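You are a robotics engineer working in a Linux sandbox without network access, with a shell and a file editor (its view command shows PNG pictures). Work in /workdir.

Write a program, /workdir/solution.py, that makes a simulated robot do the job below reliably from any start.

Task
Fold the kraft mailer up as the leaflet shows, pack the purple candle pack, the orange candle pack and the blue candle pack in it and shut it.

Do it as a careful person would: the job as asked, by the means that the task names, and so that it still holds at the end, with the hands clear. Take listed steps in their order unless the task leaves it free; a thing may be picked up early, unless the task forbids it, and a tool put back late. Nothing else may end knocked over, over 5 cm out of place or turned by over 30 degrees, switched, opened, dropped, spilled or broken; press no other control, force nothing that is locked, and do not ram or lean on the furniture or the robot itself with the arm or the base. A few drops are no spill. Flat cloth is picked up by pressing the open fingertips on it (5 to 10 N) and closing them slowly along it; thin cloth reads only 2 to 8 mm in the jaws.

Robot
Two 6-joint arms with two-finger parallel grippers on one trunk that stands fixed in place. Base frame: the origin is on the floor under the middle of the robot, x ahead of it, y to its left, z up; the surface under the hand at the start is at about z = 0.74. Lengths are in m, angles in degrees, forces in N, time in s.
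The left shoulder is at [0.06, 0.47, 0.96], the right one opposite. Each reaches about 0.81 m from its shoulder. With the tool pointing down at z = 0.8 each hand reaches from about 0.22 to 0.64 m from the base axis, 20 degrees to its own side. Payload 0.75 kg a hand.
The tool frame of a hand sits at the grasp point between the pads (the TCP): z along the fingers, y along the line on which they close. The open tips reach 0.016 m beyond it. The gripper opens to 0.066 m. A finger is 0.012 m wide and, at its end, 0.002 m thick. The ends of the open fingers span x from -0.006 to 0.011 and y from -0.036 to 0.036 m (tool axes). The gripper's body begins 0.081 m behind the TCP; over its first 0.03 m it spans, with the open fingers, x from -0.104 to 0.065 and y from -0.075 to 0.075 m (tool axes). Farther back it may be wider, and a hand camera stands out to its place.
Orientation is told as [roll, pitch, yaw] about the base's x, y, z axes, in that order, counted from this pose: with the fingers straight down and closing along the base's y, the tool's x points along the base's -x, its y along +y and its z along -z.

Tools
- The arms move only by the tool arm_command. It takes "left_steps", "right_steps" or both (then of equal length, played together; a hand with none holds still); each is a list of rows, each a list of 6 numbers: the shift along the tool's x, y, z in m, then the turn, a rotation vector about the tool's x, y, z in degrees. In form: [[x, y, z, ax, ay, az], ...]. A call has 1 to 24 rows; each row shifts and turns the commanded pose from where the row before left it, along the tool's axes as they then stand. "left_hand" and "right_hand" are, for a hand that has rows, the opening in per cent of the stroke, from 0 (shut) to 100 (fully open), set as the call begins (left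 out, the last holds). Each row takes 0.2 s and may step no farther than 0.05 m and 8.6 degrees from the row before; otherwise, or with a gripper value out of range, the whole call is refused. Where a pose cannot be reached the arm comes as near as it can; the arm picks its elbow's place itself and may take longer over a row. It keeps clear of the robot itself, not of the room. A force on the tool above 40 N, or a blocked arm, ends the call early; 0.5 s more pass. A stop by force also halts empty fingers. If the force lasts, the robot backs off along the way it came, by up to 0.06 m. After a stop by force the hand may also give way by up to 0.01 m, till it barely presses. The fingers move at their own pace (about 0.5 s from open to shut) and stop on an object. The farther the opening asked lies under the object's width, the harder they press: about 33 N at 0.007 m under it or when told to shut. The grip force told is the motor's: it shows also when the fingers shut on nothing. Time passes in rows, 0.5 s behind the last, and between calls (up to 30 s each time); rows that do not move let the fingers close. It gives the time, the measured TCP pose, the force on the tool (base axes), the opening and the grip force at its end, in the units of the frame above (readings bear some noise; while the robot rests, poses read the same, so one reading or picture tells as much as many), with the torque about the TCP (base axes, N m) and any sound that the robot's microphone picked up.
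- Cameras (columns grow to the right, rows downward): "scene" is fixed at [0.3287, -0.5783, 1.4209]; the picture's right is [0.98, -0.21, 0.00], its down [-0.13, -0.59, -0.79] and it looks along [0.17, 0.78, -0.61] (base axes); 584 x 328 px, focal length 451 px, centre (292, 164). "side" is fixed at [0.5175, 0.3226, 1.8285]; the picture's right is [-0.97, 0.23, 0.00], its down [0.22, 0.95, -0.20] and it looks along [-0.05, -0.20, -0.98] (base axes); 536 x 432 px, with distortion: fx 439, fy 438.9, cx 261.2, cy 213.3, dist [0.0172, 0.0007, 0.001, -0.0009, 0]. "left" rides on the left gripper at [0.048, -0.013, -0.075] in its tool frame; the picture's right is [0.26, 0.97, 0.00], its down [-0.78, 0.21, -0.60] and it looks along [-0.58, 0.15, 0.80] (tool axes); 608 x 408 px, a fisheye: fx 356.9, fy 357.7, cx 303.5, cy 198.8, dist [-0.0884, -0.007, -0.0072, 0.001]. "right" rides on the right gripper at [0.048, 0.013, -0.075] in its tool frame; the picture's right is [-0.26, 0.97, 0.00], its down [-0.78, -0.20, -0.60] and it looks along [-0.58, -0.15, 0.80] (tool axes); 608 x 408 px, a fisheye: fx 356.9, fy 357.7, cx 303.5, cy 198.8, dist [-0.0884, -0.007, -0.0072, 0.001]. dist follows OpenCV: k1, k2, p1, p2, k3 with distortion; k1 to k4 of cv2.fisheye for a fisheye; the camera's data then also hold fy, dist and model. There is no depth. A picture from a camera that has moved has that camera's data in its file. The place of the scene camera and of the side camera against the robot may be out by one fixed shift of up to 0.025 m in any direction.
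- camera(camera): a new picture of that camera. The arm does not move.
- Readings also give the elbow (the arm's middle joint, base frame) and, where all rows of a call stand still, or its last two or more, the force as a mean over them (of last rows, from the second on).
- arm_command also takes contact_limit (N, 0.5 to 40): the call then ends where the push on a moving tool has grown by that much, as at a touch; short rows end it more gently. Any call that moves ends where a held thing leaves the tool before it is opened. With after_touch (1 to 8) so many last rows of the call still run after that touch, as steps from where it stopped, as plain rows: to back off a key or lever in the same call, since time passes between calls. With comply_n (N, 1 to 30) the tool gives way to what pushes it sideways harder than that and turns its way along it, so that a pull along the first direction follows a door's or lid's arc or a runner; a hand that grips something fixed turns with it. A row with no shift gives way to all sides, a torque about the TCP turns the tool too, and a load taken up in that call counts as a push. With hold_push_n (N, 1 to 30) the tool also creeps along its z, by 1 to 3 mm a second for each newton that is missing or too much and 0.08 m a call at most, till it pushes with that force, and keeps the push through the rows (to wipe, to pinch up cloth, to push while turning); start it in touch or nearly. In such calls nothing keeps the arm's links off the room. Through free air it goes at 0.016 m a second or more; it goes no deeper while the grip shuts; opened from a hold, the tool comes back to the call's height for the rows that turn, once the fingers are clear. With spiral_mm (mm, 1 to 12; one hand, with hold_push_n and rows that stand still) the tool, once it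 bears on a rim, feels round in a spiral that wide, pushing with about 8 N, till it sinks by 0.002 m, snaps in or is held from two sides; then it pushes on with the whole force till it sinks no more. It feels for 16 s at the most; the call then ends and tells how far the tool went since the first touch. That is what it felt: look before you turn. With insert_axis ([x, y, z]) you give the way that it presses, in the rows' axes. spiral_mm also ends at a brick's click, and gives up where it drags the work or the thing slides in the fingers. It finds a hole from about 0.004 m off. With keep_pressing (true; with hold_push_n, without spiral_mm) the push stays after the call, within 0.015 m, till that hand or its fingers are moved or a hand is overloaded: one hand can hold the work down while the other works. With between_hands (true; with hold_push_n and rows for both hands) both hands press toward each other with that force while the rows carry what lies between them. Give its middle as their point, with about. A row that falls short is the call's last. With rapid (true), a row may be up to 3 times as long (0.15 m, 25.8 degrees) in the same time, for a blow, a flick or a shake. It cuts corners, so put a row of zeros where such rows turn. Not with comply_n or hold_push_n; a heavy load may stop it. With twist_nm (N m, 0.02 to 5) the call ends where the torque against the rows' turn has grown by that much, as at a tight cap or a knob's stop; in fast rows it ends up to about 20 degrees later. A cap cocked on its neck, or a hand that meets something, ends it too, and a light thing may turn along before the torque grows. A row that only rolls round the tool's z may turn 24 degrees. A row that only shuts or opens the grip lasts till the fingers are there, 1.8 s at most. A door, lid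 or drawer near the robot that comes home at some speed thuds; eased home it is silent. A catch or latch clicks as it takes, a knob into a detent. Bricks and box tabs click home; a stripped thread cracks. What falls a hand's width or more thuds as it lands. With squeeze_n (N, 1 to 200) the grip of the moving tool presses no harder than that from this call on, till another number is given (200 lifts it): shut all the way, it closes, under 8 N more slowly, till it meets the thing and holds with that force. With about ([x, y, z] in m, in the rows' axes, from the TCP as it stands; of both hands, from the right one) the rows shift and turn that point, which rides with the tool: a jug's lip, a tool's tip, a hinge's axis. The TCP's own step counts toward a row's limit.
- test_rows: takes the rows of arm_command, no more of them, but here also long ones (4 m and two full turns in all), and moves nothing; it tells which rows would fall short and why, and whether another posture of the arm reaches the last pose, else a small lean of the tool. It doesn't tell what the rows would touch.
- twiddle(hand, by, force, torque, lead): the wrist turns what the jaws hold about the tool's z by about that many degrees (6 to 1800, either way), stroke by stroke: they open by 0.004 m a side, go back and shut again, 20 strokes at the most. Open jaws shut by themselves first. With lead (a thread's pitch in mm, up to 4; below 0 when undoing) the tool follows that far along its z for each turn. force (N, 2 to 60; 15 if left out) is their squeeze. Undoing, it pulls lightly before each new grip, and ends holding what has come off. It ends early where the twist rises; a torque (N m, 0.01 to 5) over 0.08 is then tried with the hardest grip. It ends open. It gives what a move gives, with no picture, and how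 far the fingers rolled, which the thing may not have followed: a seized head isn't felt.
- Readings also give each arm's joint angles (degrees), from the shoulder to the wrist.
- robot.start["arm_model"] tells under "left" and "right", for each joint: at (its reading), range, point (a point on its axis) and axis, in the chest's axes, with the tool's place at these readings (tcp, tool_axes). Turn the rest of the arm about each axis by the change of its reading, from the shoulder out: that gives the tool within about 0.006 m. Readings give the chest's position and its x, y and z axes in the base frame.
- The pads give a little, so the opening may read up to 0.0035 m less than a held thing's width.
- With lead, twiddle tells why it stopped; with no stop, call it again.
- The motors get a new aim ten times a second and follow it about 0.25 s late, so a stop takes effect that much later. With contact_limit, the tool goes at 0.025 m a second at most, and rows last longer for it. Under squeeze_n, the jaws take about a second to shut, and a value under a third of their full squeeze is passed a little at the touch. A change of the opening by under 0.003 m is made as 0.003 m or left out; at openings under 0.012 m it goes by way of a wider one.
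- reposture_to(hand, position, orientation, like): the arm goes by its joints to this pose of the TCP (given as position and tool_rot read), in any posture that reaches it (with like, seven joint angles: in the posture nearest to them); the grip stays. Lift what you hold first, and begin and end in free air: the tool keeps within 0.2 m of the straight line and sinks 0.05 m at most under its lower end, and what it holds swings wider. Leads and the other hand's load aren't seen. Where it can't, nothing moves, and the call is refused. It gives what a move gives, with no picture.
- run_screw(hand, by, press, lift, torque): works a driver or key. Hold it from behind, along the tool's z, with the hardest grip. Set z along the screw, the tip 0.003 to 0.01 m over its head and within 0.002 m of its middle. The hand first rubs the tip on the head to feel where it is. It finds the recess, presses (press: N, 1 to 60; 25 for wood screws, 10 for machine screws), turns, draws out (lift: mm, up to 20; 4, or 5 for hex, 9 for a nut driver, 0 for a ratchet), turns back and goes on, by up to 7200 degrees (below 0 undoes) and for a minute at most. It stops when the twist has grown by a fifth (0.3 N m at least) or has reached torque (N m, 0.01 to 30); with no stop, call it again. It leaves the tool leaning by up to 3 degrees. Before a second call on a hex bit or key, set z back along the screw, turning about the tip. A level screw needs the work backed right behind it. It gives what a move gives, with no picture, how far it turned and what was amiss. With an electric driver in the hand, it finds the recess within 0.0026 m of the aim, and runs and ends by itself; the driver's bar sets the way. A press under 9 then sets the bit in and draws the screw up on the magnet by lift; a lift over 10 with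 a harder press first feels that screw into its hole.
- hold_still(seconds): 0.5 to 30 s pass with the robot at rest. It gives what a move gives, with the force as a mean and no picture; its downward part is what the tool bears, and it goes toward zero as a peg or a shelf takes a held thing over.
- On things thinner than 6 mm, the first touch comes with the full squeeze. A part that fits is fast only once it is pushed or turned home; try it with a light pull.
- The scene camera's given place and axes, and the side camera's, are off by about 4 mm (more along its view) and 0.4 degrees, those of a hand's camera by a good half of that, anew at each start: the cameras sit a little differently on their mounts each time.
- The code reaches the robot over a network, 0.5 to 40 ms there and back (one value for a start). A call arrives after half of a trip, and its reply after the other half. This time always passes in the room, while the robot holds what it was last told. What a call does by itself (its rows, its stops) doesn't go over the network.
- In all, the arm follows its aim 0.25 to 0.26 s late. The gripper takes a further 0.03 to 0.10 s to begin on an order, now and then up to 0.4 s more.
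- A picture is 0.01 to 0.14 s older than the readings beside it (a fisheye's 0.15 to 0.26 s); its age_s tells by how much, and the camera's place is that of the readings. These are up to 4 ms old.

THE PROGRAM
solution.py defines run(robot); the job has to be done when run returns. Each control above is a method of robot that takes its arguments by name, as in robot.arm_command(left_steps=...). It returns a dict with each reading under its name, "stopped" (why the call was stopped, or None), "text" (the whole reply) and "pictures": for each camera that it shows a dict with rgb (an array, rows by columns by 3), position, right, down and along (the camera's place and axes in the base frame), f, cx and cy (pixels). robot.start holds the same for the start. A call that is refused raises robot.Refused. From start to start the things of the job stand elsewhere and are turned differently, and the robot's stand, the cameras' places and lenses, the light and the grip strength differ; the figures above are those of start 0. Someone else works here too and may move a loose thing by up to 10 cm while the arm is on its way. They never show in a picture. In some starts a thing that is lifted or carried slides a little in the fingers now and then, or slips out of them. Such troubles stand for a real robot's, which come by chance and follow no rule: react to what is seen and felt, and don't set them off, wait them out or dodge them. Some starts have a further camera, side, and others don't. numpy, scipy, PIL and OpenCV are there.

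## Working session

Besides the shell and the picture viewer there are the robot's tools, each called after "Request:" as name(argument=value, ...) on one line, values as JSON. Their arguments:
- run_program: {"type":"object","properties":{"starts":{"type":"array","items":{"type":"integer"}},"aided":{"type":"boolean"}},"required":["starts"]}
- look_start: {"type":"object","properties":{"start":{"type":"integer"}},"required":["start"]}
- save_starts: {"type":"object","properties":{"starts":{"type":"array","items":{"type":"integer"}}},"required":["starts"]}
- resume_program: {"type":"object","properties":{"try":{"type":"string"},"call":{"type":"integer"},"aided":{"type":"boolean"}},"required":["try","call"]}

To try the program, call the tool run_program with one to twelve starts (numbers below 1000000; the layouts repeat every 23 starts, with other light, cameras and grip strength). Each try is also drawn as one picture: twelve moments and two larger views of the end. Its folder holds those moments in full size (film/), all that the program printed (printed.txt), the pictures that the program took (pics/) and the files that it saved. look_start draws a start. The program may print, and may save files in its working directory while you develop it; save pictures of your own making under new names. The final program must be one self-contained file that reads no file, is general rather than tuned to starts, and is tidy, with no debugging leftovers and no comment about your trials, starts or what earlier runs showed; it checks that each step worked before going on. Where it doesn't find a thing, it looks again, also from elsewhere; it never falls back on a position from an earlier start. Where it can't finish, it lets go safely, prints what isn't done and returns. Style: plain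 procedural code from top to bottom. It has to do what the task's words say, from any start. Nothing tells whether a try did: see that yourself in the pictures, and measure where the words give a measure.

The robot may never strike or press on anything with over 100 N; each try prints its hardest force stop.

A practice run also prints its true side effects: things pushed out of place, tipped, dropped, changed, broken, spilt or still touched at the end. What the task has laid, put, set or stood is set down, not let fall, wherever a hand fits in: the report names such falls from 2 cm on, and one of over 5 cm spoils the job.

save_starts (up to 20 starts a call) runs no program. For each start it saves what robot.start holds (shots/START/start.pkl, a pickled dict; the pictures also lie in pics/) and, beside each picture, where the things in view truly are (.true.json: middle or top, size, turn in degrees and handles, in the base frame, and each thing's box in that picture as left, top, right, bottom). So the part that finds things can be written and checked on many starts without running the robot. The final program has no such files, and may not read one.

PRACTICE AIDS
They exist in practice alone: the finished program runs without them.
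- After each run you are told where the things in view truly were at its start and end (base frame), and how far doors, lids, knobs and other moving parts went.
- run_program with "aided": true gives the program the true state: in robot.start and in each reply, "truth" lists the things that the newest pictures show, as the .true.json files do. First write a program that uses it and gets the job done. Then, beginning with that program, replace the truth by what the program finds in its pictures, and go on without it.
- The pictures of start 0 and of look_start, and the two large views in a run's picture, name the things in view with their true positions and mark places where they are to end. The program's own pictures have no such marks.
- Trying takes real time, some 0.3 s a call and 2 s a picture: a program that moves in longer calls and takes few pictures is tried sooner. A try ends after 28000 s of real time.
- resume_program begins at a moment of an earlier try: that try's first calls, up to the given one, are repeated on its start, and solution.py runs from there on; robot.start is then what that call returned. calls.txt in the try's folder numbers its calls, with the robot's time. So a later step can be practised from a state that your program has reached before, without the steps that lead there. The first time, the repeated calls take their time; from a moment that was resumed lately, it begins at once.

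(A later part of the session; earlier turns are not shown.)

```bash
cd /workdir; wc -l src/*.py; cat src/f_pack.py
```

```text
  274 src/a_geom.py
  334 src/b_motion.py
  284 src/c_see.py
  245 src/c_tune.py
  540 src/d_fold.py
  138 src/e_lid.py
  101 src/f_pack.py
  276 src/g_main.py
 2192 total


# ---------------------------------------------------------------- packing
# A pack's frame has the origin in its middle, y across its thickness, and z up as it stands in the rack.

PACK = np.array([80.0, 17, 75])
PACK_POINTS = np.array(list(product(np.linspace(-0.5, 0.5, 12), (-0.5, 0.5), np.linspace(-0.5, 0.5, 12)))) * PACK
PACK_GRASP = aim((-8, 0, 15), (sin(16), 0, -cos(16)), -Y)
PACK_SQUEEZE = 14
PACK_FEET = (-46, -34, -34)


def leaning_pack(layer, tilt):
    """A pack that stands on its edge on the packs below it, tilted toward where it is to lie."""
    upright = frame((0, 0, PACK[2] / 2), spin(Z, 90))
    return shift(PACK_FEET[layer], 8, CARD + PACK[1] * layer) @ turn(Y, tilt) @ shift(x=-PACK[1] / 2) @ upright


def way_to_lay(layer, tilt):
    """The stages by which a pack is stood in the mailer, let down on one finger, and left."""
    down = leaning_pack(layer, tilt) @ PACK_GRASP
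    over = shift(0, -12, 78 - 17 * layer) @ leaning_pack(layer, tilt + 8) @ PACK_GRASP
    away = shift(14, 0, -4) @ down
    return [stage(over, PACK[1]), stage(shift(y=8) @ over, PACK[1]), stage(shift(z=12) @ down, PACK[1]), stage(down, PACK[1], (0, 0, -3)),
            stage(down, 60), stage(away, 60), stage(shift(0, 0, 25) @ away, 60), stage(shift(0, 6, -20) @ over, 60)]


def take_pack(slot):
    """Lifts the pack out of a slot of the rack.  Tells whether there was one."""
    mailer = apply(job.box, mailer_points(job.folds))
    for _ in range(3):
        pack = job.rack @ shift(0, slot, 47)
        ways = [[shift(z=60) @ grasp, grasp, shift(z=70) @ grasp] for grasp in (pack @ PACK_GRASP, pack @ HALF_TURN @ PACK_GRASP)]
        way = max(ways, key=lambda poses: min(best_posture("right", poses, (False,))[0], *(hand_clearance(pose, 44, mailer) for pose in poses)))
        note_option("pack", min(hand_clearance(pose, 44, mailer) for pose in way), best_posture("right", way, (False,))[0])
        reach("right", way, 44, (False,))
        if rack_still_there():
            break
        find_rack()
    move("right", way[1:2], 12)
    settle("right")
    found = grip("right", 0, PACK_SQUEEZE) > PACK[1] / 2
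    say("gripped", "right")
    reposture("right", joints("right"))
    move("right", way[2:], 12)
    say("lifted", "right")
    if found:
        arms["right"].load, job.way_to_slot = apply(invert(PACK_GRASP), PACK_POINTS), way
        check_hold()
    return found


def check_hold():
    if gap_of("right") < PACK[1] / 2:
        arms["right"].load = None
        raise Trouble("a pack has slipped out of the fingers")


def put_back():
    """Stands the pack in the hand in its slot again."""
    reach("right", job.way_to_slot[::-1], 0, (False,))
    move("right", job.way_to_slot[1:2], 6)
    arms["right"].load = None
    grip("right", 44)
    move("right", job.way_to_slot[:1])


def lay_pack(layer):
    stages = choose("right", product((layer,), (36, 32, 28)), way_to_lay)
    check_hold()
    snap("right", "over")
    move("right", [in_room(at.pose) for at in stages[1:3]], 12)
    move("right", [in_room(stages[3].pose)], 4, pushes=[stages[3].push])
    say("stood", "right")
    snap("right", "stood")
    check_hold()
    arms["right"].load = None
    job.laid += 1
    for gap in (26, 36, 48, 60):
        grip("right", gap)
    snap("right", "opened")
    play("right", stages[5:6], 4)
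    play("right", stages[6:], 12)


def feel_packs(x, force):
    """Feels with the left fingertips how many packs high it is at a place in the mailer, after pressing there with a force (N)."""
    def plan(tilt, toward, roll):
        return [stage(fingertip((x, 0, z), tilt, toward, roll), touch=("base",)) for z in (125, *range(18 + 17 * job.laid, 4, -5))]

    stages = choose("left", product((16, 22), (250, 230), (270, 90)), plan)
    for at in stages[1:]:
        play("left", [at], 10)
        if pose_of("left")[2, 3] - goal_of("left")[2, 3] > 4.5:
            break
    if force:
        press("left", force)
    say("felt", "left")
    height = pose_of("left")[2, 3] - TABLE - CARD
    play("left", stages[:1], 20)
    return round(height / PACK[1])
```

```bash
cd /workdir; cat src/e_lid.py; cat src/g_main.py
```

```text
# ---------------------------------------------------------------- the lid

TUCK_EDGE = (0, 284.5, 0)


def twist_flap(flap, held, left, options):
    """Slides the fingers over a flap of the lid from its free edge, takes it to some folds, holds it, and lets it go at others."""
    now = {name: job.folds[name] for name in held}
    hinge, outward = PANELS[flap][1:3]

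    def plan(along_fold, slant, side):
        place = hinge + 11 * outward + along_fold * (Y if flap == WING else X)
        grasp = aim(place, spin(Z, -slant if flap == WING else slant) @ -outward, side * Z)

        def at(folds, gap, back=0):
            pose = backed(panel_frame(flap, {**job.folds, **folds}) @ grasp, back)
            return stage(pose, gap, folds=folds, touch=() if back > 50 else (flap, "lid"))

        def turning(a, b, count):
            return [at({name: a[name] + share * (b[name] - a[name]) for name in a}, 8) for share in np.linspace(0, 1, count)]

        return [at(now, 36, 75), at(now, 36)] + turning(now, held, 6) + turning(held, left, 4)[1:] + [at(left, 36, 75)]

    stages = choose("left", options, plan)
    play("left", stages[1:8], 12)
    wait(4)
    say("twisted", "left")
    snap("scene", "twisted")
    play("left", stages[8:], 15)
    job.folds.update(left)


def bend_flap(flap, bend, options):
    twist_flap(flap, {flap: bend + 8}, {flap: rest_of(bend) + 4}, options)
    job.folds[flap] = rest_of(bend)


def right_back_wall(to):
    """Stands a back wall that has sagged upright by the wing, and leaves the wing clear of the side's way."""
    twist_flap(WING, {"back": to, "lid": 2, WING: -24}, {"back": 90, "lid": 0, WING: -5}, product((168,), (15, 25, 35, 45), (1, -1)))


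def pinch_wing(bend=166):
    """Sweeps the wing round with one finger and pinches it against the lid, so that it springs back to just over square."""
    now = job.folds[WING]

    def plan(slant, side):
        def at(x, height, gap, angle):
            along = (cos(slant), -sin(slant), 0)
            pose = aim((x - WING_HINGE, 180, height - gap / 2), along, side * Z)
            return stage(panel_frame("lid", job.folds) @ pose, gap, folds={WING: max(angle, now)}, touch=(WING, "lid"))

        def sweeping(angle, radius=42):
            return at(-radius * cos(angle) - 2 * sin(angle), radius * sin(angle), 58, angle)

        near = sweeping(now - 20)
        pinched = CARD + 30 * np.tan(np.radians(180 - bend))
        return ([stage(backed(near.pose, 45), 58), near] + [sweeping(angle) for angle in np.linspace(now - 10, 90, 5)]
                + [at(30, 41, 58, 126), at(30, 41, 44, 126), at(30, pinched - CARD / 2, pinched, bend), at(30, 41, 50, 126), at(-45, 45, 50, 95)])

    stages = choose("left", product((15, 25, 35), (1, -1)), plan)
    play("left", stages[1:8], 12)
    play("left", stages[8:9], 12)
    play("left", stages[9:10], 4)
    wait(4)
    say("pinched", "left")
    play("left", stages[10:11], 4)
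    play("left", stages[11:], 12)
    job.folds[WING] = 96


def stop_front():
    """Sets the right fingertips against the front wall, so that the mailer cannot slide away from under the lid."""
    def plan(x, tilt, toward, roll):
        spot = fingertip((x, 2 - WALL_HINGE, 32), tilt, toward, roll, -Y)
        near = shift(y=-16) @ spot
        return [stage(backed(near, 45)), stage(near)] + [stage(spot, folds=folds, touch=("front",)) for folds in ({}, {"lid": 60, "tuck": 110})]

    stages = choose("right", product((0, 8), (50, 44, 38), (-35, -45), (270, 0)), plan)
    job.pinned, arms["right"].clamping = True, False
    play("right", stages[1:2], 12)
    play("right", stages[2:3], 4)
    say("stop", "right")


def shut_lid(tucked=114):
    """Folds the tuck flap in with one finger and the lid down with the other till the flap is inside, and presses the lid home.
    The flap has to pass between the front wall and the packs, so the hand is led by what it lags behind."""
    lid, now = job.folds["lid"], job.folds["tuck"]

    def plan(x, lean, side):
        def at(angle, tuck, on_tuck, push, gap=None, finger=0, tilt=None):
            folds = {**job.folds, "lid": angle, "tuck": tuck}
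            behind = apply(panel_frame("lid", folds), (x, TUCK_HINGE - 46, -CARD))
            ahead = apply(panel_frame("tuck", folds), (x, TUCK_HINGE + on_tuck, -CARD))
            across = unit(ahead - behind) if tilt is None else np.array([0, -cos(tilt), sin(tilt)])
            gap = np.linalg.norm(ahead - behind) if gap is None else gap
            middle = ((behind + ahead) / 2, ahead - across * gap / 2, behind + across * gap / 2)[finger]
            pose = aim(middle, spin(across, lean) @ np.cross(across, -X), side * across)
            force = push * np.clip((angle - lid) / 20, 0, 1) * np.array([0, -0.25 * cos(angle), -1])
            return stage(pose, gap, force, {"lid": angle, "tuck": max(tuck, now)}, ("lid", "tuck"))

        def sweeping(angle, tuck):
            angle = max(angle, lid)
            clear_of_lid = 180 - job.folds["back"] - angle - np.degrees(np.arcsin((44 * sin(tuck) + 2) / OPEN))
            return at(angle, tuck, 44, 4, OPEN, 1, min(42, clear_of_lid))

        sweep = [sweeping(*step) for step in np.linspace((0, now - 15), (12, max(82, now + 15)), 4)]
        carry = [at(max(lid + 0.1 * angle, angle), tuck, on_tuck, push) for angle, tuck, on_tuck, push in (
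            (18, 98, 44, 5), (25, 110, 42, 6), (33, tucked, 39, 7), (42, tucked, 36, 7), (49, tucked, 34, 7),
            (55, tucked, 32, 8), (61, tucked, 30, 8), (66, tucked - 3, 28, 8), (71, 106, 26, 8))]
        home = [at(angle, 100, 0, 8, gap, -1, tilt) for angle, gap, tilt in ((73, 54, -8), (77, 58, 10), (83, 58, 16), (90, 58, 12))]
        return [stage(backed(sweep[0].pose, 45), OPEN)] + sweep + carry + home

    stages, lead = choose("left", product((-22, -32), (35, 45, 25), (1, -1)), plan), np.zeros(3)
    play("left", stages[1:6], 8)
    for index, at in enumerate(stages[6:14]):
        move("left", [frame(lead) @ in_room(at.pose)], 6, at.gap, pushes=[job.box[:3, :3] @ at.push])
        job.folds = dict(at.folds)
        say("carried %d" % at.folds["lid"], "left")
        if index in (2, 5):
            locate_mailer(take_views(list(job.mounts)), {**around(["lid"], 15), **around(["tuck"], 25)}, 20)
        if index == 5 and apply(panel_frame("tuck", job.folds), TUCK_EDGE)[1] < -WALL_HINGE - 5:
            play("left", stages[10::-1], 8)
            raise Trouble("the tuck flap has missed the mailer")
        lead = np.clip(lead + 0.7 * (in_room(at.pose) - pose_of("left"))[:3, 3], -10, 10)
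    allfolds("carried 71")
    play("left", stages[14:], 6)
    press("left", 15)
    allfolds("home")
    if pose_of("left")[2, 3] - goal_of("left")[2, 3] > 3:
        press("left", 26)
        allfolds("harder")
    withdraw("left", 60, 15)
    unpin()
    job.folds.update({"lid": 90, "tuck": 30})


# ---------------------------------------------------------------- the job

def let_go():
    """Opens the fingers that are at the card and draws them back."""
    job.pinned = False
    for hand, arm in arms.items():
        arm.push = np.zeros(3)
        reposture(hand, joints(hand))
        if arm.load is None and room_around(hand, arm.goal, gap_of(hand), surroundings()) < 12:
            grip(hand, max(gap_of(hand), 24))
            way = trace(hand, arm.goal, [backed(shift(z=6) @ goal_of(hand), 60)], 12)
            drive(hand, way or [])


def achieve(step, done, work, doubts, tries=3):
    """Repeats a piece of work, and a look at the folds that it may change, till it is seen to be done."""
    for attempt in range(tries):
        if done():
            return
        try:
            work(attempt)
        except Trouble as trouble:
            print(f"Trouble with {step}: {trouble}.")
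            let_go()
        look(doubts)
    if not done():
        raise Trouble(f"{step} did not work")


def blank_in_reach():
    """Whether the left hand can take the blank by its ear, even if it slips a little while the ear is lifted."""
    off, slip = job.box[:3, 3] - (415, 240, TABLE), turn(Z, 2.5 * (job.folds[EAR] < 15), job.box[:3, 3])
    way = [slip @ pose for pose in way_to_pinch(EAR, 22)]
    return off[0] < 35 and -45 < off[1] < 60 and best_posture("left", way + front_swing())[0] > 2.5


def slide_blank(attempt):
    askew, by = yaw_of(job.box) + 110, np.array([415, 240, TABLE]) - job.box[:3, 3]
    if abs(askew) > 9:
        by[1] = np.sign(by[1]) * max(abs(by[1]), min(90, 6 * abs(askew)))
    turned = apply(job.box @ turn(Z, -np.clip(askew, -12, 12)), mailer_points(job.folds))
    while by[1] < 90 and (np.abs(apply(invert(job.rack), turned + by)[:, :2]) < (52, 92)).all(1).any():
        by[1] += 10
    if abs(askew) > 9 and -40 < by[1] < 40:
        by[1] = 80
    drag_blank(by * min(1.8, 190 / np.linalg.norm(by)), askew)


def lift_flap(flap, attempt):
    hinge, y, aside = (EAR_HINGE, -78, -30) if flap == EAR else (WING_HINGE, 184, 102)
    pin((125, y), (125, aside))
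    raise_edge(-hinge, -149, y, 11 + 2 * attempt, 62 + 4 * attempt)
    job.folds[flap] = 24
    unpin()


def start_front_wall(attempt):
    achieve("placing the blank", blank_in_reach, slide_blank, {}, 14)
    if attempt or job.folds[EAR] < 15:
        job.folds[EAR] = min(job.folds[EAR], 14)
        achieve("lifting an ear", lambda: job.folds[EAR] > 15, lambda attempt: lift_flap(EAR, attempt), {EAR: (0, 50)})
    swing_front_wall()


def start_back_wall(attempt):
    job.folds[WING] = min(job.folds[WING], 14)
    achieve("lifting a wing", lambda: job.folds[WING] > 15, lambda attempt: lift_flap(WING, attempt), {WING: (0, 50)})
    swing_back_wall()


def crease_back_wall(attempt):
    if not job.pinned:
        pin((168, 0), (140, 0))
    crease_wall("back", product((-82,), (55, 52, 58), (35,), (135, 142, 130), (0, 180)))
    job.creased = True


def crease_front_wall(attempt):
    pin((140, 0), (155, 0), force=30, azimuths=(-113, -100, -126, -87))
    crease_wall("front", product((50, 35), (21, 15), (32, 27), (-100, -112, -88), (270,)))


def fold_walls():
    job.creased = False
    ears = {end: {f"{side} {end} ear": (-30, 30) for side in SIDES} for end in ENDS}
    achieve("raising the front wall", lambda: job.folds["front"] > 35, start_front_wall, {"front": (0, 80), EAR: (0, 50)})
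    mark("front")
    achieve("raising the back wall", lambda: job.folds["back"] > 55, start_back_wall, {"back": (0, 100), "lid": (-15, 15), WING: (-25, 50)})
    job.folds[WING] /= 3
    mark("back")
    achieve("creasing the back wall", lambda: job.creased and job.folds["back"] > 83, crease_back_wall, {"back": (60, 110), **ears["back"]})
    achieve("creasing the front wall", lambda: job.folds["front"] > 80, crease_front_wall, {"front": (40, 110), **ears["front"]})
    unpin()
    mark("walls")


def hold_mailer():
    if astray():
        unpin()
    if job.pinned:
        return
    if job.folds["right inner"] > 70:
        clamp_front((20, 30, 45))
    elif astray():
        clamp_front((50, 60, 40))
    else:
        pin((80, 0), (92, 0))


def nudge_wall(end, attempt):
    hold_mailer()
    if end == "back":
        right_back_wall(99 + 3 * attempt)
    else:
        right_front_wall(95 + 3 * attempt)


def tuck_ear(end):
    hold_mailer()
    (sweep_back_ear if end == "back" else pinch_front_ear)()


def side_rolled():
    return job.clicks >= 2 or job.folds["left inner"] > 75


def close_side(attempt):
    if astray() or not (job.pinned and arms["right"].clamping):
        unpin()
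        clamp_front((50, 60, 40))
    if not side_rolled():
        if attempt:
            look({WING: (-10, 70)})
        if job.folds[WING] > 8:
            right_back_wall(92)
        roll_side()
    press_side(18 + 2 * attempt)
    job.pressed = True


def fold_side():
    for end in ("back", "front"):
        ear = f"left {end} ear"
        achieve(f"folding in a {end} ear", lambda: job.folds[ear] > 80, lambda attempt: tuck_ear(end), {end: (65, 100), ear: (-20, 120)})
        achieve(f"righting the {end} wall", lambda: job.folds[end] > 84, lambda attempt: nudge_wall(end, attempt), {end: (60, 100), ear: (70, 120)})
    mark("ears")
    job.clicks, job.pressed = 0, False
    achieve("rolling a side over", lambda: side_rolled() and job.pressed, close_side, dict.fromkeys(ROLL, (0, 100)))
    job.folds.update(zip(ROLL, (90, 92, 88)))
    mark("side")


def bend_wing(attempt):
    hold_mailer()
    if job.folds[WING] < 25:
        bend_flap(WING, 70, product((172,), (15, 25, 35), (1, -1)))
    pinch_wing(166 + 3 * attempt)


def fold_wing():
    achieve("folding a wing", lambda: job.folds[WING] > 88, bend_wing, {WING: (0, 120), "lid": (-15, 20)})
    mark("wing")


def bend_tuck(attempt):
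    hold_mailer()
    bend_flap("tuck", 92 + 6 * attempt, product((-55, -10), (35, 45, 25), (1, -1)))


def turn_mailer(places):
    unpin()
    handed = np.linalg.det(job.box)
    achieve("turning the mailer round", lambda: np.linalg.det(job.box) * handed < 0, lambda attempt: turn_round(*places), {})
    mark("turned")


def place_mailer(place):
    job.place = place
    achieve("placing the mailer", lambda: steps_between(job.box, place, 8, 4) < 1, lambda attempt: carry_mailer([place]), {})
    mark("placed")


def pack_one(attempt):
    while arms["right"].load is None:
        if not job.slots:
            raise Trouble("no pack is left in the rack")
        find_rack()
        take_pack(job.slots[0])
        job.slots.pop(0)
    lay_pack(job.layers)
    snap("right", "laid")
    true_packs("right")


def count_packs(attempt):
    """Feels the pile, and beside it if a pack has slid off.  A pack that is caught higher up is pressed down at the next attempt."""
    job.layers = feel_packs(-20, 5 * attempt)
    if job.layers == job.laid or (job.layers < job.laid and 0 < feel_packs(45, 5 * attempt) <= len(SLOTS)):
        job.packed = job.laid


def pack_mailer():
    place_mailer(station(*PACK_PLACE))
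    job.slots, job.laid, job.packed, job.layers = list(SLOTS), 0, 0, 0
    for _ in SLOTS:
        achieve("taking a candle pack to the mailer", lambda: job.laid > job.packed, pack_one, {})
        achieve("laying a candle pack flat", lambda: job.laid == job.packed, count_packs, {})
    mark("packed")


def close_lid(attempt):
    unpin()
    stop_front()
    shut_lid()


def prepare():
    calibrate()
    find_rack()
    mark("calibrated")
    look()


def fold_sides():
    fold_side()
    turn_mailer(TURN_AWAY)
    fold_side()


def fold_far_wing():
    fold_wing()
    turn_mailer(TURN_BACK)


def fold_flaps():
    place_mailer(station(*SHUT_PLACE))
    fold_wing()
    achieve("folding the tuck flap", lambda: job.folds["tuck"] > 40, bend_tuck, {"tuck": (0, 70), "lid": (-15, 20)})
    mark("tuck")


def shut_mailer():
    achieve("shutting the lid", lambda: job.folds["lid"] > 80, close_lid, {"lid": (0, 95), "tuck": (-10, 100)}, 4)


def give_up():
    """Puts back what is held and takes the hands off the mailer, as far as that can be done."""
    for safeguard in [put_back] * (arms["right"].load is not None) + [let_go, lambda: park("left"), lambda: park("right")]:
        try:
            safeguard()
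        except Exception as trouble:
            print(f"Trouble with letting go: {trouble}.")


STEPS = (("finding the blank and the rack", prepare), ("raising the front and back walls", fold_walls),
         ("folding the ears and sides in", fold_sides), ("folding the right wing", fold_far_wing),
         ("packing the candle packs", pack_mailer), ("folding the left wing and the tuck flap", fold_flaps), ("shutting the lid", shut_mailer))


def do_job():
    for index, (name, step) in enumerate(STEPS):
        try:
            step()
        except Exception as trouble:
            note_failure()
            give_up()
            print(f"Stopped, because {trouble}. Not done: {', '.join(name for name, step in STEPS[index:])}.")
            return
    print("The mailer is folded, packed and shut.")


def run(robot):
    begin(robot)
    do_job()
```

```bash
cd /workdir; cat src/b_motion.py
```

```text
# ---------------------------------------------------------------- moving the arms
# The joints are soft, rub, and are read with an offset.  Each command therefore leads the wanted
# angles by what friction, weight and the wanted push take up.

STIFFNESS = np.array([110, 230, 230, 50, 100, 13.0])  # N m per radian
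HALF_TURN = turn(Z, 180)
FULL_SQUEEZE = 200

job = SimpleNamespace()
arms = {hand: SimpleNamespace() for hand in HANDS}


def begin(robot):
    job.robot, job.reading = robot, robot.start
    job.box, job.rack, job.folds, job.pinned, job.clicks = None, None, dict.fromkeys(PANELS, 0.0), False, 0
    job.obstacles = np.array(list(product(range(240, 700, 25), range(-500, 500, 25), (TABLE + 90,))))
    job.mounts = {name: np.zeros(6) for name in robot.start["pictures"]}
    for hand, arm in arms.items():
        arm.offset, arm.push, arm.load = np.zeros(6), np.zeros(3), None
        restart(hand)


def other(hand):
    return HANDS[hand == "left"]


def restart(hand):
    """Takes the place where the hand is for the place where it was told to be."""
    arm = arms[hand]
    arm.told, arm.goal, arm.lead = pose_read(hand), joints(hand), np.zeros(6)


def pose_read(hand):
    axes = Rotation.from_euler("xyz", job.reading[hand + "_tool_rot"], degrees=True).as_matrix() @ DOWN
    return frame(1000 * np.array(job.reading[hand + "_position"]), axes) @ frame(TIP)


def joints(hand):
    """The true joint angles."""
    read = np.array(job.reading[hand + "_joint angles"])[[0, 1, 3, 4, 5, 6]] * JOINT_SIGN[hand]
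    if abs(read[4]) > 10:
        read = nearest_posture(hand, pose_read(hand), read)
    return read + arms[hand].offset


def pose_of(hand):
    return forward(hand, joints(hand))


def goal_of(hand):
    return forward(hand, arms[hand].goal)


def gap_of(hand):
    return 1000 * job.reading[hand + "_finger_gap"]


def friction_band(hand, q):
    """The leads at which each joint begins to move backward and forward."""
    pose, points, axes = arm_links(hand, q)
    masses = [(0.8, 0.3 * points[1] + 0.7 * points[2], 2), (0.7, (points[2] + points[3]) / 2, 4),
              (0.3, points[3] + 40 * pose[:3, 2], 5), (0.6, points[3] + 110 * pose[:3, 2] - 15 * pose[:3, 0], 6)]
    load = np.zeros(6)
    for mass, place, borne_by in masses:
        load[:borne_by] += -9.81e-3 * mass * (np.cross(place - points, Z) * axes).sum(1)[:borne_by]
    middle = np.array([0, -0.53, 0.40, -0.05, 0.06, 0]) + np.array([0, -0.119, -0.225, -0.66, -0.51, 0.86]) * load
    width = np.array([0.23, -0.06, 0.25, 0.05, 0.03, 0.34]) + np.array([0, 0.097, 0.036, 0.35, 0.21, -1]) * abs(load)
    return middle - np.maximum(width, 0), middle + np.maximum(width, 0)


def command_for(hand, q):
    """The pose to ask for so that the joints come to q."""
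    arm = arms[hand]
    arm.lead = np.clip(arm.lead + 4 * (q - arm.goal), *friction_band(hand, q))
    arm.goal = q
    pose, points, axes = arm_links(hand, q)
    torque = np.cross(axes, pose[:3, 3] - points) @ arm.push / 1000
    return forward(hand, q - arm.offset + arm.lead + np.degrees(torque / STIFFNESS))


def rows_between(a, b, count):
    a, b = a @ frame(-TIP), b @ frame(-TIP)
    turning = list(rotation_between(a, b) / count)
    return [[float(value) for value in list(blend(a, b, i / count)[:3, :3].T @ (b[:3, 3] - a[:3, 3]) / count / 1000) + turning]
            for i in range(count)]


def ran_through(hand, reply):
    """Takes in the reply to a move.  Something that leaves the fingers halts both hands, and the other one is then set back to work."""
    job.reading = reply
    job.clicks += reply["text"].count("click")
    if reply["stopped"] and "left the tool" not in reply["stopped"]:
        for each in HANDS:
            arms[each].push = np.zeros(3)
            restart(each)
        raise Trouble("the arm was stopped: " + reply["stopped"])
    if reply["stopped"]:
        arm = arms[other(hand)]
        push, arm.push = arm.push, np.zeros(3)
        reposture(other(hand), arm.goal)
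        drive(other(hand), [arm.goal] * 5 * int(push.any()), pushes=np.linspace(0, push, 6)[1:])
    return not reply["stopped"]


def call(hand, rows, gap=None, squeeze=FULL_SQUEEZE):
    """Plays rows.  Tells whether they ran to their end."""
    fingers = {} if gap is None else {hand + "_hand": float(np.clip(100 * gap / OPEN, 0, 100)), "squeeze_n": squeeze}
    return ran_through(hand, job.robot.arm_command(**{hand + "_steps": rows}, **fingers))


def reposture(hand, q, splits=2):
    """Goes to a posture by the joints.  After it the pose that the robot was told is known exactly."""
    arm = arms[hand]
    start, lead = arm.goal, arm.lead
    asked = command_for(hand, q)
    tool = asked @ frame(-TIP)
    try:
        while not ran_through(hand, job.robot.reposture_to(
                hand=hand, position=(tool[:3, 3] / 1000).tolist(), like=np.insert((q - arm.offset) * JOINT_SIGN[hand], 2, 0).tolist(),
                orientation=Rotation.from_matrix(tool[:3, :3] @ DOWN).as_euler("xyz", degrees=True).tolist())):
            pass
        arm.told = asked
    except job.robot.Refused as refusal:
        arm.goal, arm.lead = start, lead
        if not splits:
            raise Trouble(f"the {hand} arm cannot change its posture: {refusal}") from None
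        for part in (0.4 * start + 0.6 * q, q):
            reposture(hand, part, splits - 1)


def drive(hand, path, gap=None, squeeze=FULL_SQUEEZE, pushes=None):
    """Plays a list of postures, with an opening and a push (N) for each posture."""
    arm = arms[hand]
    pushes = [arm.push] * len(path) if pushes is None else pushes
    rows = []
    for q, arm.push in zip(path, pushes):
        asked = command_for(hand, q)
        rows += rows_between(arm.told, asked, int(steps_between(arm.told, asked, 46, 8.4)) + 1)
        arm.told = asked
    for first in range(0, len(rows), 24):
        if not call(hand, rows[first:first + 24], gap, squeeze):
            reached = int(np.argmin(np.abs(np.array(path) - joints(hand)).max(1)))
            reposture(hand, path[reached])
            if reached + 1 < len(path):
                drive(hand, path[reached + 1:], gap, squeeze, pushes[reached + 1:])
            return


def grip(hand, gap, squeeze=FULL_SQUEEZE):
    """Sets the opening and tells the one that the fingers have reached."""
    while not call(hand, [[0] * 6] * 4, gap, squeeze):
        reposture(hand, arms[hand].goal)
    return gap_of(hand)


def wait(seconds):
    job.reading = job.robot.hold_still(seconds=seconds)


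def trace(hand, q, poses, pace=25.0):
    """Joint angles that lead from q along straight lines through the poses; None where the arm can't."""
    path = []
    for target in poses:
        start, share = forward(hand, q), 0.0
        stride = 1 / max(1, np.ceil(steps_between(start, target, pace, min(8, pace / 3.5))))
        while share < 1 - 1e-6:
            for part in (1, 0.5, 0.25, 0.1):
                ahead = min(1, share + part * stride)
                found = nearest_posture(hand, blend(start, target, ahead), q)
                if found is None:
                    return None
                if np.abs(found - q).max() < 14:
                    break
            q, share = found, ahead
            path.append(q)
    return path


def move(hand, poses, pace=25.0, gap=None, squeeze=FULL_SQUEEZE, pushes=None):
    """Straight moves through poses, by pace mm in each fifth of a second, pushing with a force (N) at each."""
    path, forces = [arms[hand].goal], [arms[hand].push]
    for i, pose in enumerate(poses):
        part = trace(hand, path[-1], [pose], pace)
        if part is None or min(joint_room(q) for q in part) < -3:
            raise Trouble(f"the {hand} arm cannot follow a move")
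        path += part
        forces += list(np.linspace(forces[-1], np.zeros(3) if pushes is None else pushes[i], len(part) + 1)[1:])
    drive(hand, path[1:], gap, squeeze, forces[1:])
    if steps_between(pose_of(hand), goal_of(hand), 45, 20) > 1:
        raise Trouble(f"the {hand} arm has not followed a move")


def press(hand, force):
    """Presses down with a force (N) from where the hand is."""
    arm = arms[hand]
    wanted = 0.8 * force
    for _ in range(3):
        pushes = np.linspace(arm.push, (*arm.push[:2], -wanted), 2 + int(abs(wanted + arm.push[2]) / 4))[1:]
        drive(hand, [arm.goal] * len(pushes), pushes=pushes)
        missing = force - job.reading[hand + "_contact_force"][2]
        if abs(missing) < 0.12 * force or not force:
            return
        wanted = np.clip(wanted + 0.8 * missing, 0.3 * force, 2 * force)


def settle(hand, within=0.8):
    """Takes out what friction has left between the hand and its goal."""
    arm = arms[hand]
    for _ in range(3):
        miss = arm.goal - joints(hand)
        if np.linalg.norm(goal_of(hand)[:3, 3] - pose_of(hand)[:3, 3]) < within:
            return
        low, high = friction_band(hand, arm.goal)
        edge = 0.1 * (high - low)
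        moved = np.where(miss > 0, np.maximum(arm.lead + miss, high - edge), np.minimum(arm.lead + miss, low + edge))
        arm.lead = np.where(np.abs(miss) < 0.05, arm.lead, moved)
        asked = forward(hand, arm.goal - arm.offset + arm.lead)
        rows, arm.told = rows_between(arm.told, asked, 2), asked
        if not call(hand, rows):
            reposture(hand, arm.goal)


# ---------------------------------------------------------------- finding a way

def room_around(hand, q, gap, points):
    """The least distance of the hand and forearm from the table, the robot's stand, the other arm and the points."""
    pose = forward(hand, q)
    own = arm_points(hand, q, gap)
    if arms[hand].load is not None:
        own = np.vstack([own, apply(pose, arms[hand].load)])
    partner = other(hand)
    theirs = arm_points(partner, arms[partner].goal, gap_of(partner))
    near = np.vstack([points.data, theirs])
    near = near[np.linalg.norm(near - apply(pose, (0, 0, -100)), axis=1) < 190]
    return min(own[:, 2].min() - TABLE, np.maximum(own[:, 0] - 195, own[:, 2] - 835).min(),
               points.query(own)[0].min(), cKDTree(theirs).query(own)[0].min() - 15,
               hand_clearance(pose, gap, near) if len(near) else 100)


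def surroundings():
    points = [job.obstacles]
    if job.box is not None:
        points.append(apply(job.box, mailer_points(job.folds)))
    return cKDTree(np.vstack(points))


def joint_line(hand, a, b, stride=36):
    count = int(np.ceil(max(1, np.abs(b - a).max() / 8, steps_between(forward(hand, a), forward(hand, b), stride, stride / 4.5))))
    return list(np.linspace(a, b, count + 1)[1:])


def way_points(hand, q):
    """Postures from which to leave or reach q: itself, then ever farther up and back."""
    pose = forward(hand, q)
    home = unit((SHOULDER[hand] - pose[:3, 3]) * (1, 1, 0))
    found = [nearest_posture(hand, frame(distance * direction) @ pose, q)
             for distance in (50, 100, 160, 230) for direction in (Z, -pose[:3, 2], unit(Z + home))]
    found += [q - (0, lift, 0, 0, 0, 0) for lift in (10, 20, 35)]
    return [q] + [higher for higher in found if higher is not None and joint_room(higher) > 0 and np.abs(higher - q).max() < 100]


def find_way(hand, target, gap):
    """Postures by which the arm gets to the target without touching anything."""
    start, points, dice = arms[hand].goal, surroundings(), np.random.default_rng(0)
    ends = [(forward(hand, q), room_around(hand, q, gap, points)) for q in (start, target)]

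    def roomy(q, margin):
        close_to_ends = [room - 2 + max(0, steps_between(pose, forward(hand, q), 5, 2) - 10) for pose, room in ends]
        return room_around(hand, q, gap, points) > min(margin, *close_to_ends)

    def free(a, b, margin):
        line = joint_line(hand, a, b, 10 + margin)
        return all(roomy(line[i], margin) for i in np.argsort(np.abs(np.linspace(-1, 1, len(line)))))

    for margin in (25, 12, 5):
        outs = [q for q in way_points(hand, start) if q is start or free(start, q, margin)]
        ins = [q for q in way_points(hand, target) if q is target or free(q, target, margin)]
        pairs = sorted(product(outs, ins), key=lambda pair: np.abs(np.diff([start, *pair, target], axis=0))[:, :3].sum())
        detours = [(a, (a + b) / 2 + dice.normal((0, -15, 0, 0, 0, 0), (20, 15, 20, 40, 25, 40)), b) for a, b in pairs * (1 + 150 // len(pairs))]
        for way in pairs + detours:
            if joint_room(way[1]) > 0 and all(free(a, b, margin) for a, b in zip(way, way[1:])):
                return [q for q in way if q is not start and q is not target] + [target]
    raise Trouble(f"the {hand} arm finds no free way")


def travel(hand, target, gap):
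    """Takes the hand through free air to a posture.  The short way past a straight wrist is gone by the joints."""
    arm = arms[hand]
    arm.push = np.zeros(3)
    way = [arm.goal] + find_way(hand, target, max(gap, gap_of(hand)))
    gap = gap if arm.load is None else None
    path = [arm.goal]
    for a, b in zip(way, way[1:]):
        line = joint_line(hand, a, b)
        if a[4] * b[4] < 0:
            drive(hand, path + [q for q in line if q[4] * np.sign(a[4]) > 12], gap)
            path, line = [], [q for q in line[:-1] if q[4] * np.sign(b[4]) > 12] + [b]
            reposture(hand, line[0])
        path += line
    drive(hand, path, gap)
    reposture(hand, target)


def best_posture(hand, poses, flips=(False, True)):
    """For a row of poses: the room that the joints have, the first posture, and the hand's half turn if any."""
    best = (-np.inf, -np.inf, None, None)
    theirs = cKDTree(arm_points(other(hand), arms[other(hand)].goal, gap_of(other(hand))))
    for flip in flips:
        roll = HALF_TURN if flip else np.eye(4)
        for q in postures(hand, poses[0] @ roll):
            path = trace(hand, q, [pose @ roll for pose in poses], 40)
            if path is None:
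                continue
            room = min(joint_room(p) for p in path)
            for p in path[::2]:
                points = arm_points(hand, p, 0)
                room = min(room, np.maximum(points[:, 0] - 195, points[:, 2] - 835).min(), theirs.query(points)[0].min() - 20,
                           hand_clearance(forward(hand, p), 0, theirs.data) - 5,
                           hand_corners(forward(hand, p), 0, 60)[:, 2].min() - TABLE)
            score = min(room, 12) - np.abs(q - arms[hand].goal).max() / 40
            if room > 0 and score > best[0]:
                best = (score, room, q, roll)
    return best[1:]


def reach(hand, poses, gap, flips=(False, True)):
    """Brings the hand to the first pose, such that it can go on through the others.  Returns its half turn."""
    room, q, roll = best_posture(hand, poses, flips)
    if q is None:
        raise Trouble(f"the {hand} arm cannot reach")
    travel(hand, q, gap)
    return roll
```

```bash
cd /workdir; cat src/c_tune.py; cat dev/sv.py; cat dev/d.sh; cat dev/ed.py
```

```text
# ---------------------------------------------------------------- calibrating
# The flat blank is the pattern by which the joints' offsets and the cameras' true places are found.

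FINGER_CORNERS = np.array([[6.3, 34.1, 0], [6.3, -34.1, 0]])
FLAT = dict.fromkeys(PANELS, 0.0)


def fixed_cameras():
    return [name for name in job.mounts if name not in HANDS]


def looking(eye, target, roll):
    """The hand's pose that has its camera at eye, and the target in the clear part of the picture."""
    return aim(eye, np.subtract(target, eye), Y) @ turn(Z, roll) @ turn(Y, 24) @ shift(-46, 0, 93)


def view_postures(hand, eyes, target, rolls=range(0, 360, 45)):
    """The postures in which the hand sees a target from one of some places."""
    points = surroundings()
    return [q for eye, roll in product(eyes, rolls) for q in postures(hand, looking(eye, target, roll))
            if joint_room(q) > 12 and room_around(hand, q, OPEN, points) > 25]


def match_blank(view, pose, span):
    """Finds the blank in one picture, whose camera may be far from where it is thought to be.  Returns its pose, or None."""
    blank = SimpleNamespace(model=MAILER, pose=pose, folds=FLAT)
    search(blank, [view], span, range(0, 360, 6) if span > 100 else range(-12, 13, 3), 14, pose[:3, 3] + 5000 * Z)
    fit(blank, [view], {"pose": (15, 15, 5)}, (16, 10, 6, 4, 3), np.repeat([10, 3 if view.name in HANDS else 0.4], 3))
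    count, share = agreement(blank, [view])
    view.slip[:] = 0
    return blank.pose if count > 90 and share > 0.7 else None


def find_blank():
    """Looks for the blank with every camera, and from other places if none sees it."""
    for eye in (None, (330, 330, 1080), (330, 60, 1080), (480, 200, 1080)):
        if eye is not None:
            for q in view_postures("left", [eye], (430, 180, TABLE))[:1]:
                travel("left", q, OPEN)
        for name in ("left", *fixed_cameras()):
            pose = match_blank(take_views([name])[0], on_table(400, 90, 0), 250)
            if pose is not None:
                return pose
    raise Trouble("the blank is not to be seen")


def seat_camera(views):
    """Shifts a hand's camera on its mount till the open fingertips are where its pictures show them."""
    view = views[0]
    light = cv2.resize(np.exp(np.percentile([each.light for each in views], 75, axis=0)), None, fx=3, fy=3)
    found = []
    for corner in FINGER_CORNERS:
        pixel, beyond = project(view.picture, apply(invert(view.given), [corner, corner + (1, -0.009 * corner[1], 0.3)]))
        origin = (3 * pixel).astype(int) - 75
        patch = light[origin[1]:origin[1] + 150, origin[0]:origin[0] + 150]
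        dark = np.argwhere(patch < np.percentile(patch, (3, 70)).mean())[:, ::-1]
        found.append((origin + dark[np.argmax(dark @ (beyond - pixel))] - 1) / 3)

    def misses(motion):
        return np.r_[(project(view.picture, apply(invert(view.given), FINGER_CORNERS) - motion) - found).ravel(), motion / 4]

    job.mounts[view.name][:3] = least_squares(misses, np.zeros(3)).x


def tour(hand, count):
    """Pictures of the blank from postures that differ as much as can be."""
    side = 1 if hand == "left" else -1
    middle = apply(job.box, (0, 50, 0))
    eyes = [(x, middle[1] + side * y, z) for x, y, z in product((290, 400, 510), (-70, 70, 200), (980, 1050))]
    choices = np.array(view_postures(hand, eyes, middle))
    novelty, views = 1000 - np.abs(choices - arms[hand].goal).max(1), []
    for stop in range(2 * count):
        q = choices[novelty.argmax()]
        novelty = np.minimum(novelty, np.linalg.norm((choices - q) * (4, 3, 3, 0.6, 1, 0.4), axis=1))
        try:
            travel(hand, q, OPEN)
        except Trouble:
            continue
        cameras = [hand] + fixed_cameras() * (stop % 4 == 0)
        views += [view for view in take_views(cameras) if match_blank(view, job.box, 56) is not None]
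        if sum(view.name == hand for view in views) == count:
            break
    park(hand)
    return views


def solve_calibration(views):
    """Finds the joints' offsets, the cameras' places and the blank's pose that agree with all the pictures."""
    blank = SimpleNamespace(model=MAILER, pose=job.box, folds=FLAT)
    spread = {"pose": np.array([30, 30, 8.0]), **{("mount", name): np.repeat([15, 0.5], 3) for name in fixed_cameras()}}
    for hand in HANDS:
        seat_camera([view for view in views if view.name == hand])
        spread["arm", hand], spread["mount", hand] = np.array([1.5, 1, 1, 3, 2.5, 2.5]), np.array([0.6, 0.6, 1, 0.25, 0.25, 0.25])
    spread.update({("slip", index): STEADY for index in range(len(views))})
    moved = {}
    for tolerance in (40, 15, 5, 2, 1, 1):
        improve(blank, views, spread, moved, tolerance)
    job.box = blank.pose
    return max(np.abs(view.slip / STEADY).max() for view in views)


def calibrate():
    """Calibrates from a tour of each hand, and starts again if the blank was moved meanwhile."""
    for hand in HANDS:
        reposture(hand, arms[hand].goal)
    for _ in range(3):
        job.box = find_blank()
        park("right")
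        views = tour("left", 8) + tour("right", 8)
        views += [view for view in take_views(fixed_cameras()) if match_blank(view, job.box, 56) is not None]
        if min(sum(view.name == hand for view in views) for hand in HANDS) >= 5 and solve_calibration(views) < 3:
            job.mounts = {name: mount for name, mount in job.mounts.items() if any(view.name == name for view in views)}
            for hand in HANDS:
                restart(hand)
                reposture(hand, arms[hand].goal)
            return
        for values in (*job.mounts.values(), *(arm.offset for arm in arms.values())):
            values[:] = 0
    raise Trouble("the arms and cameras cannot be calibrated")


# ---------------------------------------------------------------- keeping track of things

# places for the cameras of hands that only watch, from the middle of the mailer
VANTAGES = {"left": ((-20, 200, 290), (-70, 90, 320), (50, 130, 320)), "right": ((-40, -270, 280), (-70, -200, 320), (30, -330, 260))}
RACK_POINTS = np.array([(x, y, 9.5) for x, y in product(range(-60, 61, 10), range(-100, 101, 10))]
                       + list(product(range(-44, 45, 11), range(-72, 73, 16), (35, 60, 87))))
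SLOTS = (-64, 0, 64)


def watch(hand, eyes, target):
    """Takes a hand to the first of some places from which it can see a target."""
    for eye in eyes:
        for q in sorted(view_postures(hand, [eye], target), key=lambda q: np.abs(q - arms[hand].goal).max() + 60 * (q[4] * arms[hand].goal[4] < 0)):
            if np.abs(q - arms[hand].goal).max() < 3:
                return
            try:
                return travel(hand, q, OPEN)
            except Trouble:
                continue
    raise Trouble(f"the {hand} hand finds no place to look from")


def park(hand, choice=0):
    """Takes a hand out of the way, to where it sees the mailer."""
    watch(hand, job.box[:3, 3] + np.roll(VANTAGES[hand], -choice, 0), job.box[:3, 3] + 40 * Z)


def locate_mailer(views, doubts, span=120):
    """Updates the mailer's pose and the folds in doubt, each within its range of angles.  Tells whether the pictures fit."""
    loose = {name: 2.5 for name, angle in job.folds.items() if angle}
    stayed, moved = (SimpleNamespace(model=MAILER, pose=job.box, folds=dict(job.folds)) for _ in range(2))
    search(moved, views, span, range(-30, 31, 5), 10)
    scores = []
    for shape in (stayed, moved):
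        fit(shape, views, {"pose": (10, 10, 4)}, (12, 8, 5))
        scores.append(agreement(shape, views)[0])
    mailer = moved if scores[1] > 1.1 * scores[0] + 10 else stayed
    for fold, (low, high) in doubts.items():
        scan(mailer, views, fold, low, high)
    fit(mailer, views, {"pose": (5, 5, 2), **loose, **dict.fromkeys(doubts, 6)}, (6, 4, 3))
    count, share = agreement(mailer, views)
    if count < 50 or share < 0.65:
        return False
    job.box = mailer.pose
    job.folds.update({fold: mailer.folds[fold] for fold in doubts})
    return True


def cameras_on_mailer():
    return fixed_cameras() + ["left"] + ["right"] * (not job.pinned and arms["right"].load is None)


def around(names, by, but=()):
    return {name: (job.folds[name] - by, job.folds[name] + by) for name in names if name not in but}


def look(doubts={}):
    """Finds the mailer's pose and the folds in doubt, from more than one place if need be.
    The raised lid is always in doubt, and so is every fold once the first looks have failed."""
    views, doubts = [], {**doubts, **around(["lid"] if job.folds["back"] else [], 10, doubts)}
    for choice in range(4):
        if choice == 2:
            unpin()
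            views, doubts = [], {**doubts, **around([name for name in PANELS if name != "base" and name.split()[-1] not in ("top", "inner")], 25, doubts)}
        park("left", choice)
        if not job.pinned:
            park("right", choice)
        views += take_views(cameras_on_mailer())
        if locate_mailer(views, doubts, 120 + 40 * choice):
            return
    raise Trouble("the mailer does not look as it should")


def blot_mailer(view):
    """Takes the mailer out of a picture."""
    for name in PANELS:
        pose = invert(camera_pose(view)) @ job.box @ panel_frame(name, job.folds)
        hull = cv2.convexHull(project(view.picture, apply(pose, SAMPLES[name])).astype(np.int32))
        cv2.fillConvexPoly(view.brown, hull, np.nan)
        cv2.polylines(view.brown, [hull], True, np.nan, 5)


def locate_rack(views, pose, span):
    rack = SimpleNamespace(model=RACK, pose=pose, folds={})
    for view in views:
        blot_mailer(view)
    search(rack, views, span, range(-90, 90, 5), 7, pose[:3, 3] + 5000 * Z)
    fit(rack, views, {"pose": (15, 15, 5)}, (10, 6, 4, 3))
    return rack


def find_rack():
    """Looks for the rack from afar, and then from straight above, where no pack hides its edges."""
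    for x, y in ((380, -190), (330, -330), (470, -80)):
        watch("right", [(x - 40, y - 30, 1080), (x - 70, y - 60, 1050)], (x, y, TABLE))
        rack = locate_rack(take_views(fixed_cameras() + ["right"]), on_table(x, y, 0), 230)
        middle = rack.pose[:3, 3]
        watch("right", [middle + (0, 0, 300), middle + (-25, -25, 290), middle + (-60, -60, 290)], middle)
        views = take_views(["right"])
        rack = locate_rack(views, rack.pose, 110)
        count, share = agreement(rack, views)
        if count > 70 and share > 0.8:
            job.rack, job.obstacles = rack.pose, apply(rack.pose, RACK_POINTS)
            return views[0]
    raise Trouble("the rack is not to be seen")


def rack_still_there():
    """Looks at the rack once more when the right hand has arrived over it."""
    views = take_views(fixed_cameras() + ["right"])
    rack = SimpleNamespace(model=RACK, pose=job.rack, folds={})
    for view in views:
        blot_mailer(view)
    fit(rack, views, {"pose": (5, 5, 2)}, (6, 4, 3))
    return agreement(rack, views)[1] > 0.6 and steps_between(rack.pose, job.rack, 6, 4) < 1


def station(usual, clear):
    """The place at which to work: the usual one (x, y, yaw), or one toward the other if the rack is in the way."""
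    rack, points = cKDTree(job.obstacles[:, :2]), mailer_points(job.folds)
    places = [on_table(*place) for place in np.linspace(usual, clear, 4)]
    return max(places, key=lambda place: min(12, rack.query(apply(place, points[points[:, 2] < 90])[:, :2])[0].min()))
import sys;sys.path.insert(0,'/workdir/dev');import off;from off import *
src=open('/workdir/dev/dry.py').read();s=int(sys.argv[2])
exec(src[src.index('class Dry'):src.index('_feel=')])
state(int(sys.argv[1]),s,sys.argv[3]);job.place=job.box;job.robot=Dry(s);off.still_there=lambda:True;D.aided=False;off.say=lambda *a:0;off.note_option=lambda *a:0
def S(f,*a):
    keep=off.choose;off.choose=survey
    try: f(*a)
    except Trouble: pass
    off.choose=keep
for e in sys.argv[4:]: exec(e)
#!/bin/bash
# d.sh "start seed" ... : dry runs, two at a time, with a digest
export OMP_NUM_THREADS=1 OPENBLAS_NUM_THREADS=1; cd /workdir
printf '%s\n' "$@" | xargs -P2 -I{} sh -c 'python3 dev/dry.py {} > "/tmp/dry/{}.txt" 2>&1'
for a in "$@"; do echo "== $a: $(grep -c drag_blank "/tmp/dry/$a.txt") drags; $(grep 'room pack' "/tmp/dry/$a.txt" | cut -d' ' -f8- | tr '\n' ';') $(tail -2 "/tmp/dry/$a.txt" | head -1)"; grep -E "PRINT|FAILED|Error" "/tmp/dry/$a.txt" | uniq -f2 | cut -c1-170; done
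def sub(f,a,b,n=1):
    f={'a':'src/a_geom.py','b':'src/b_motion.py','s':'src/c_see.py','t':'src/c_tune.py','d':'src/d_fold.py','e':'src/e_lid.py','f':'src/f_pack.py','g':'src/g_main.py','D':'dev/dbg.py'}.get(f,f)
    f='/workdir/'+f;s=open(f).read();assert s.count(a)>=1,(f,a);open(f,'w').write(s.replace(a,b,n))
def redef(f,name,text):
    """replaces a top-level function"""
    import re
    f='/workdir/'+{'a':'src/a_geom.py','b':'src/b_motion.py','s':'src/c_see.py','t':'src/c_tune.py','d':'src/d_fold.py','e':'src/e_lid.py','f':'src/f_pack.py','g':'src/g_main.py','D':'dev/dbg.py'}.get(f,f)
    s=open(f).read();m=re.search(r'^def %s\(.*?(?=\n\n\n|\n\Z|\Z)'%name,s,re.S|re.M);assert m,name
    open(f,'w').write(s[:m.start()]+text.strip('\n')+s[m.end():])
```

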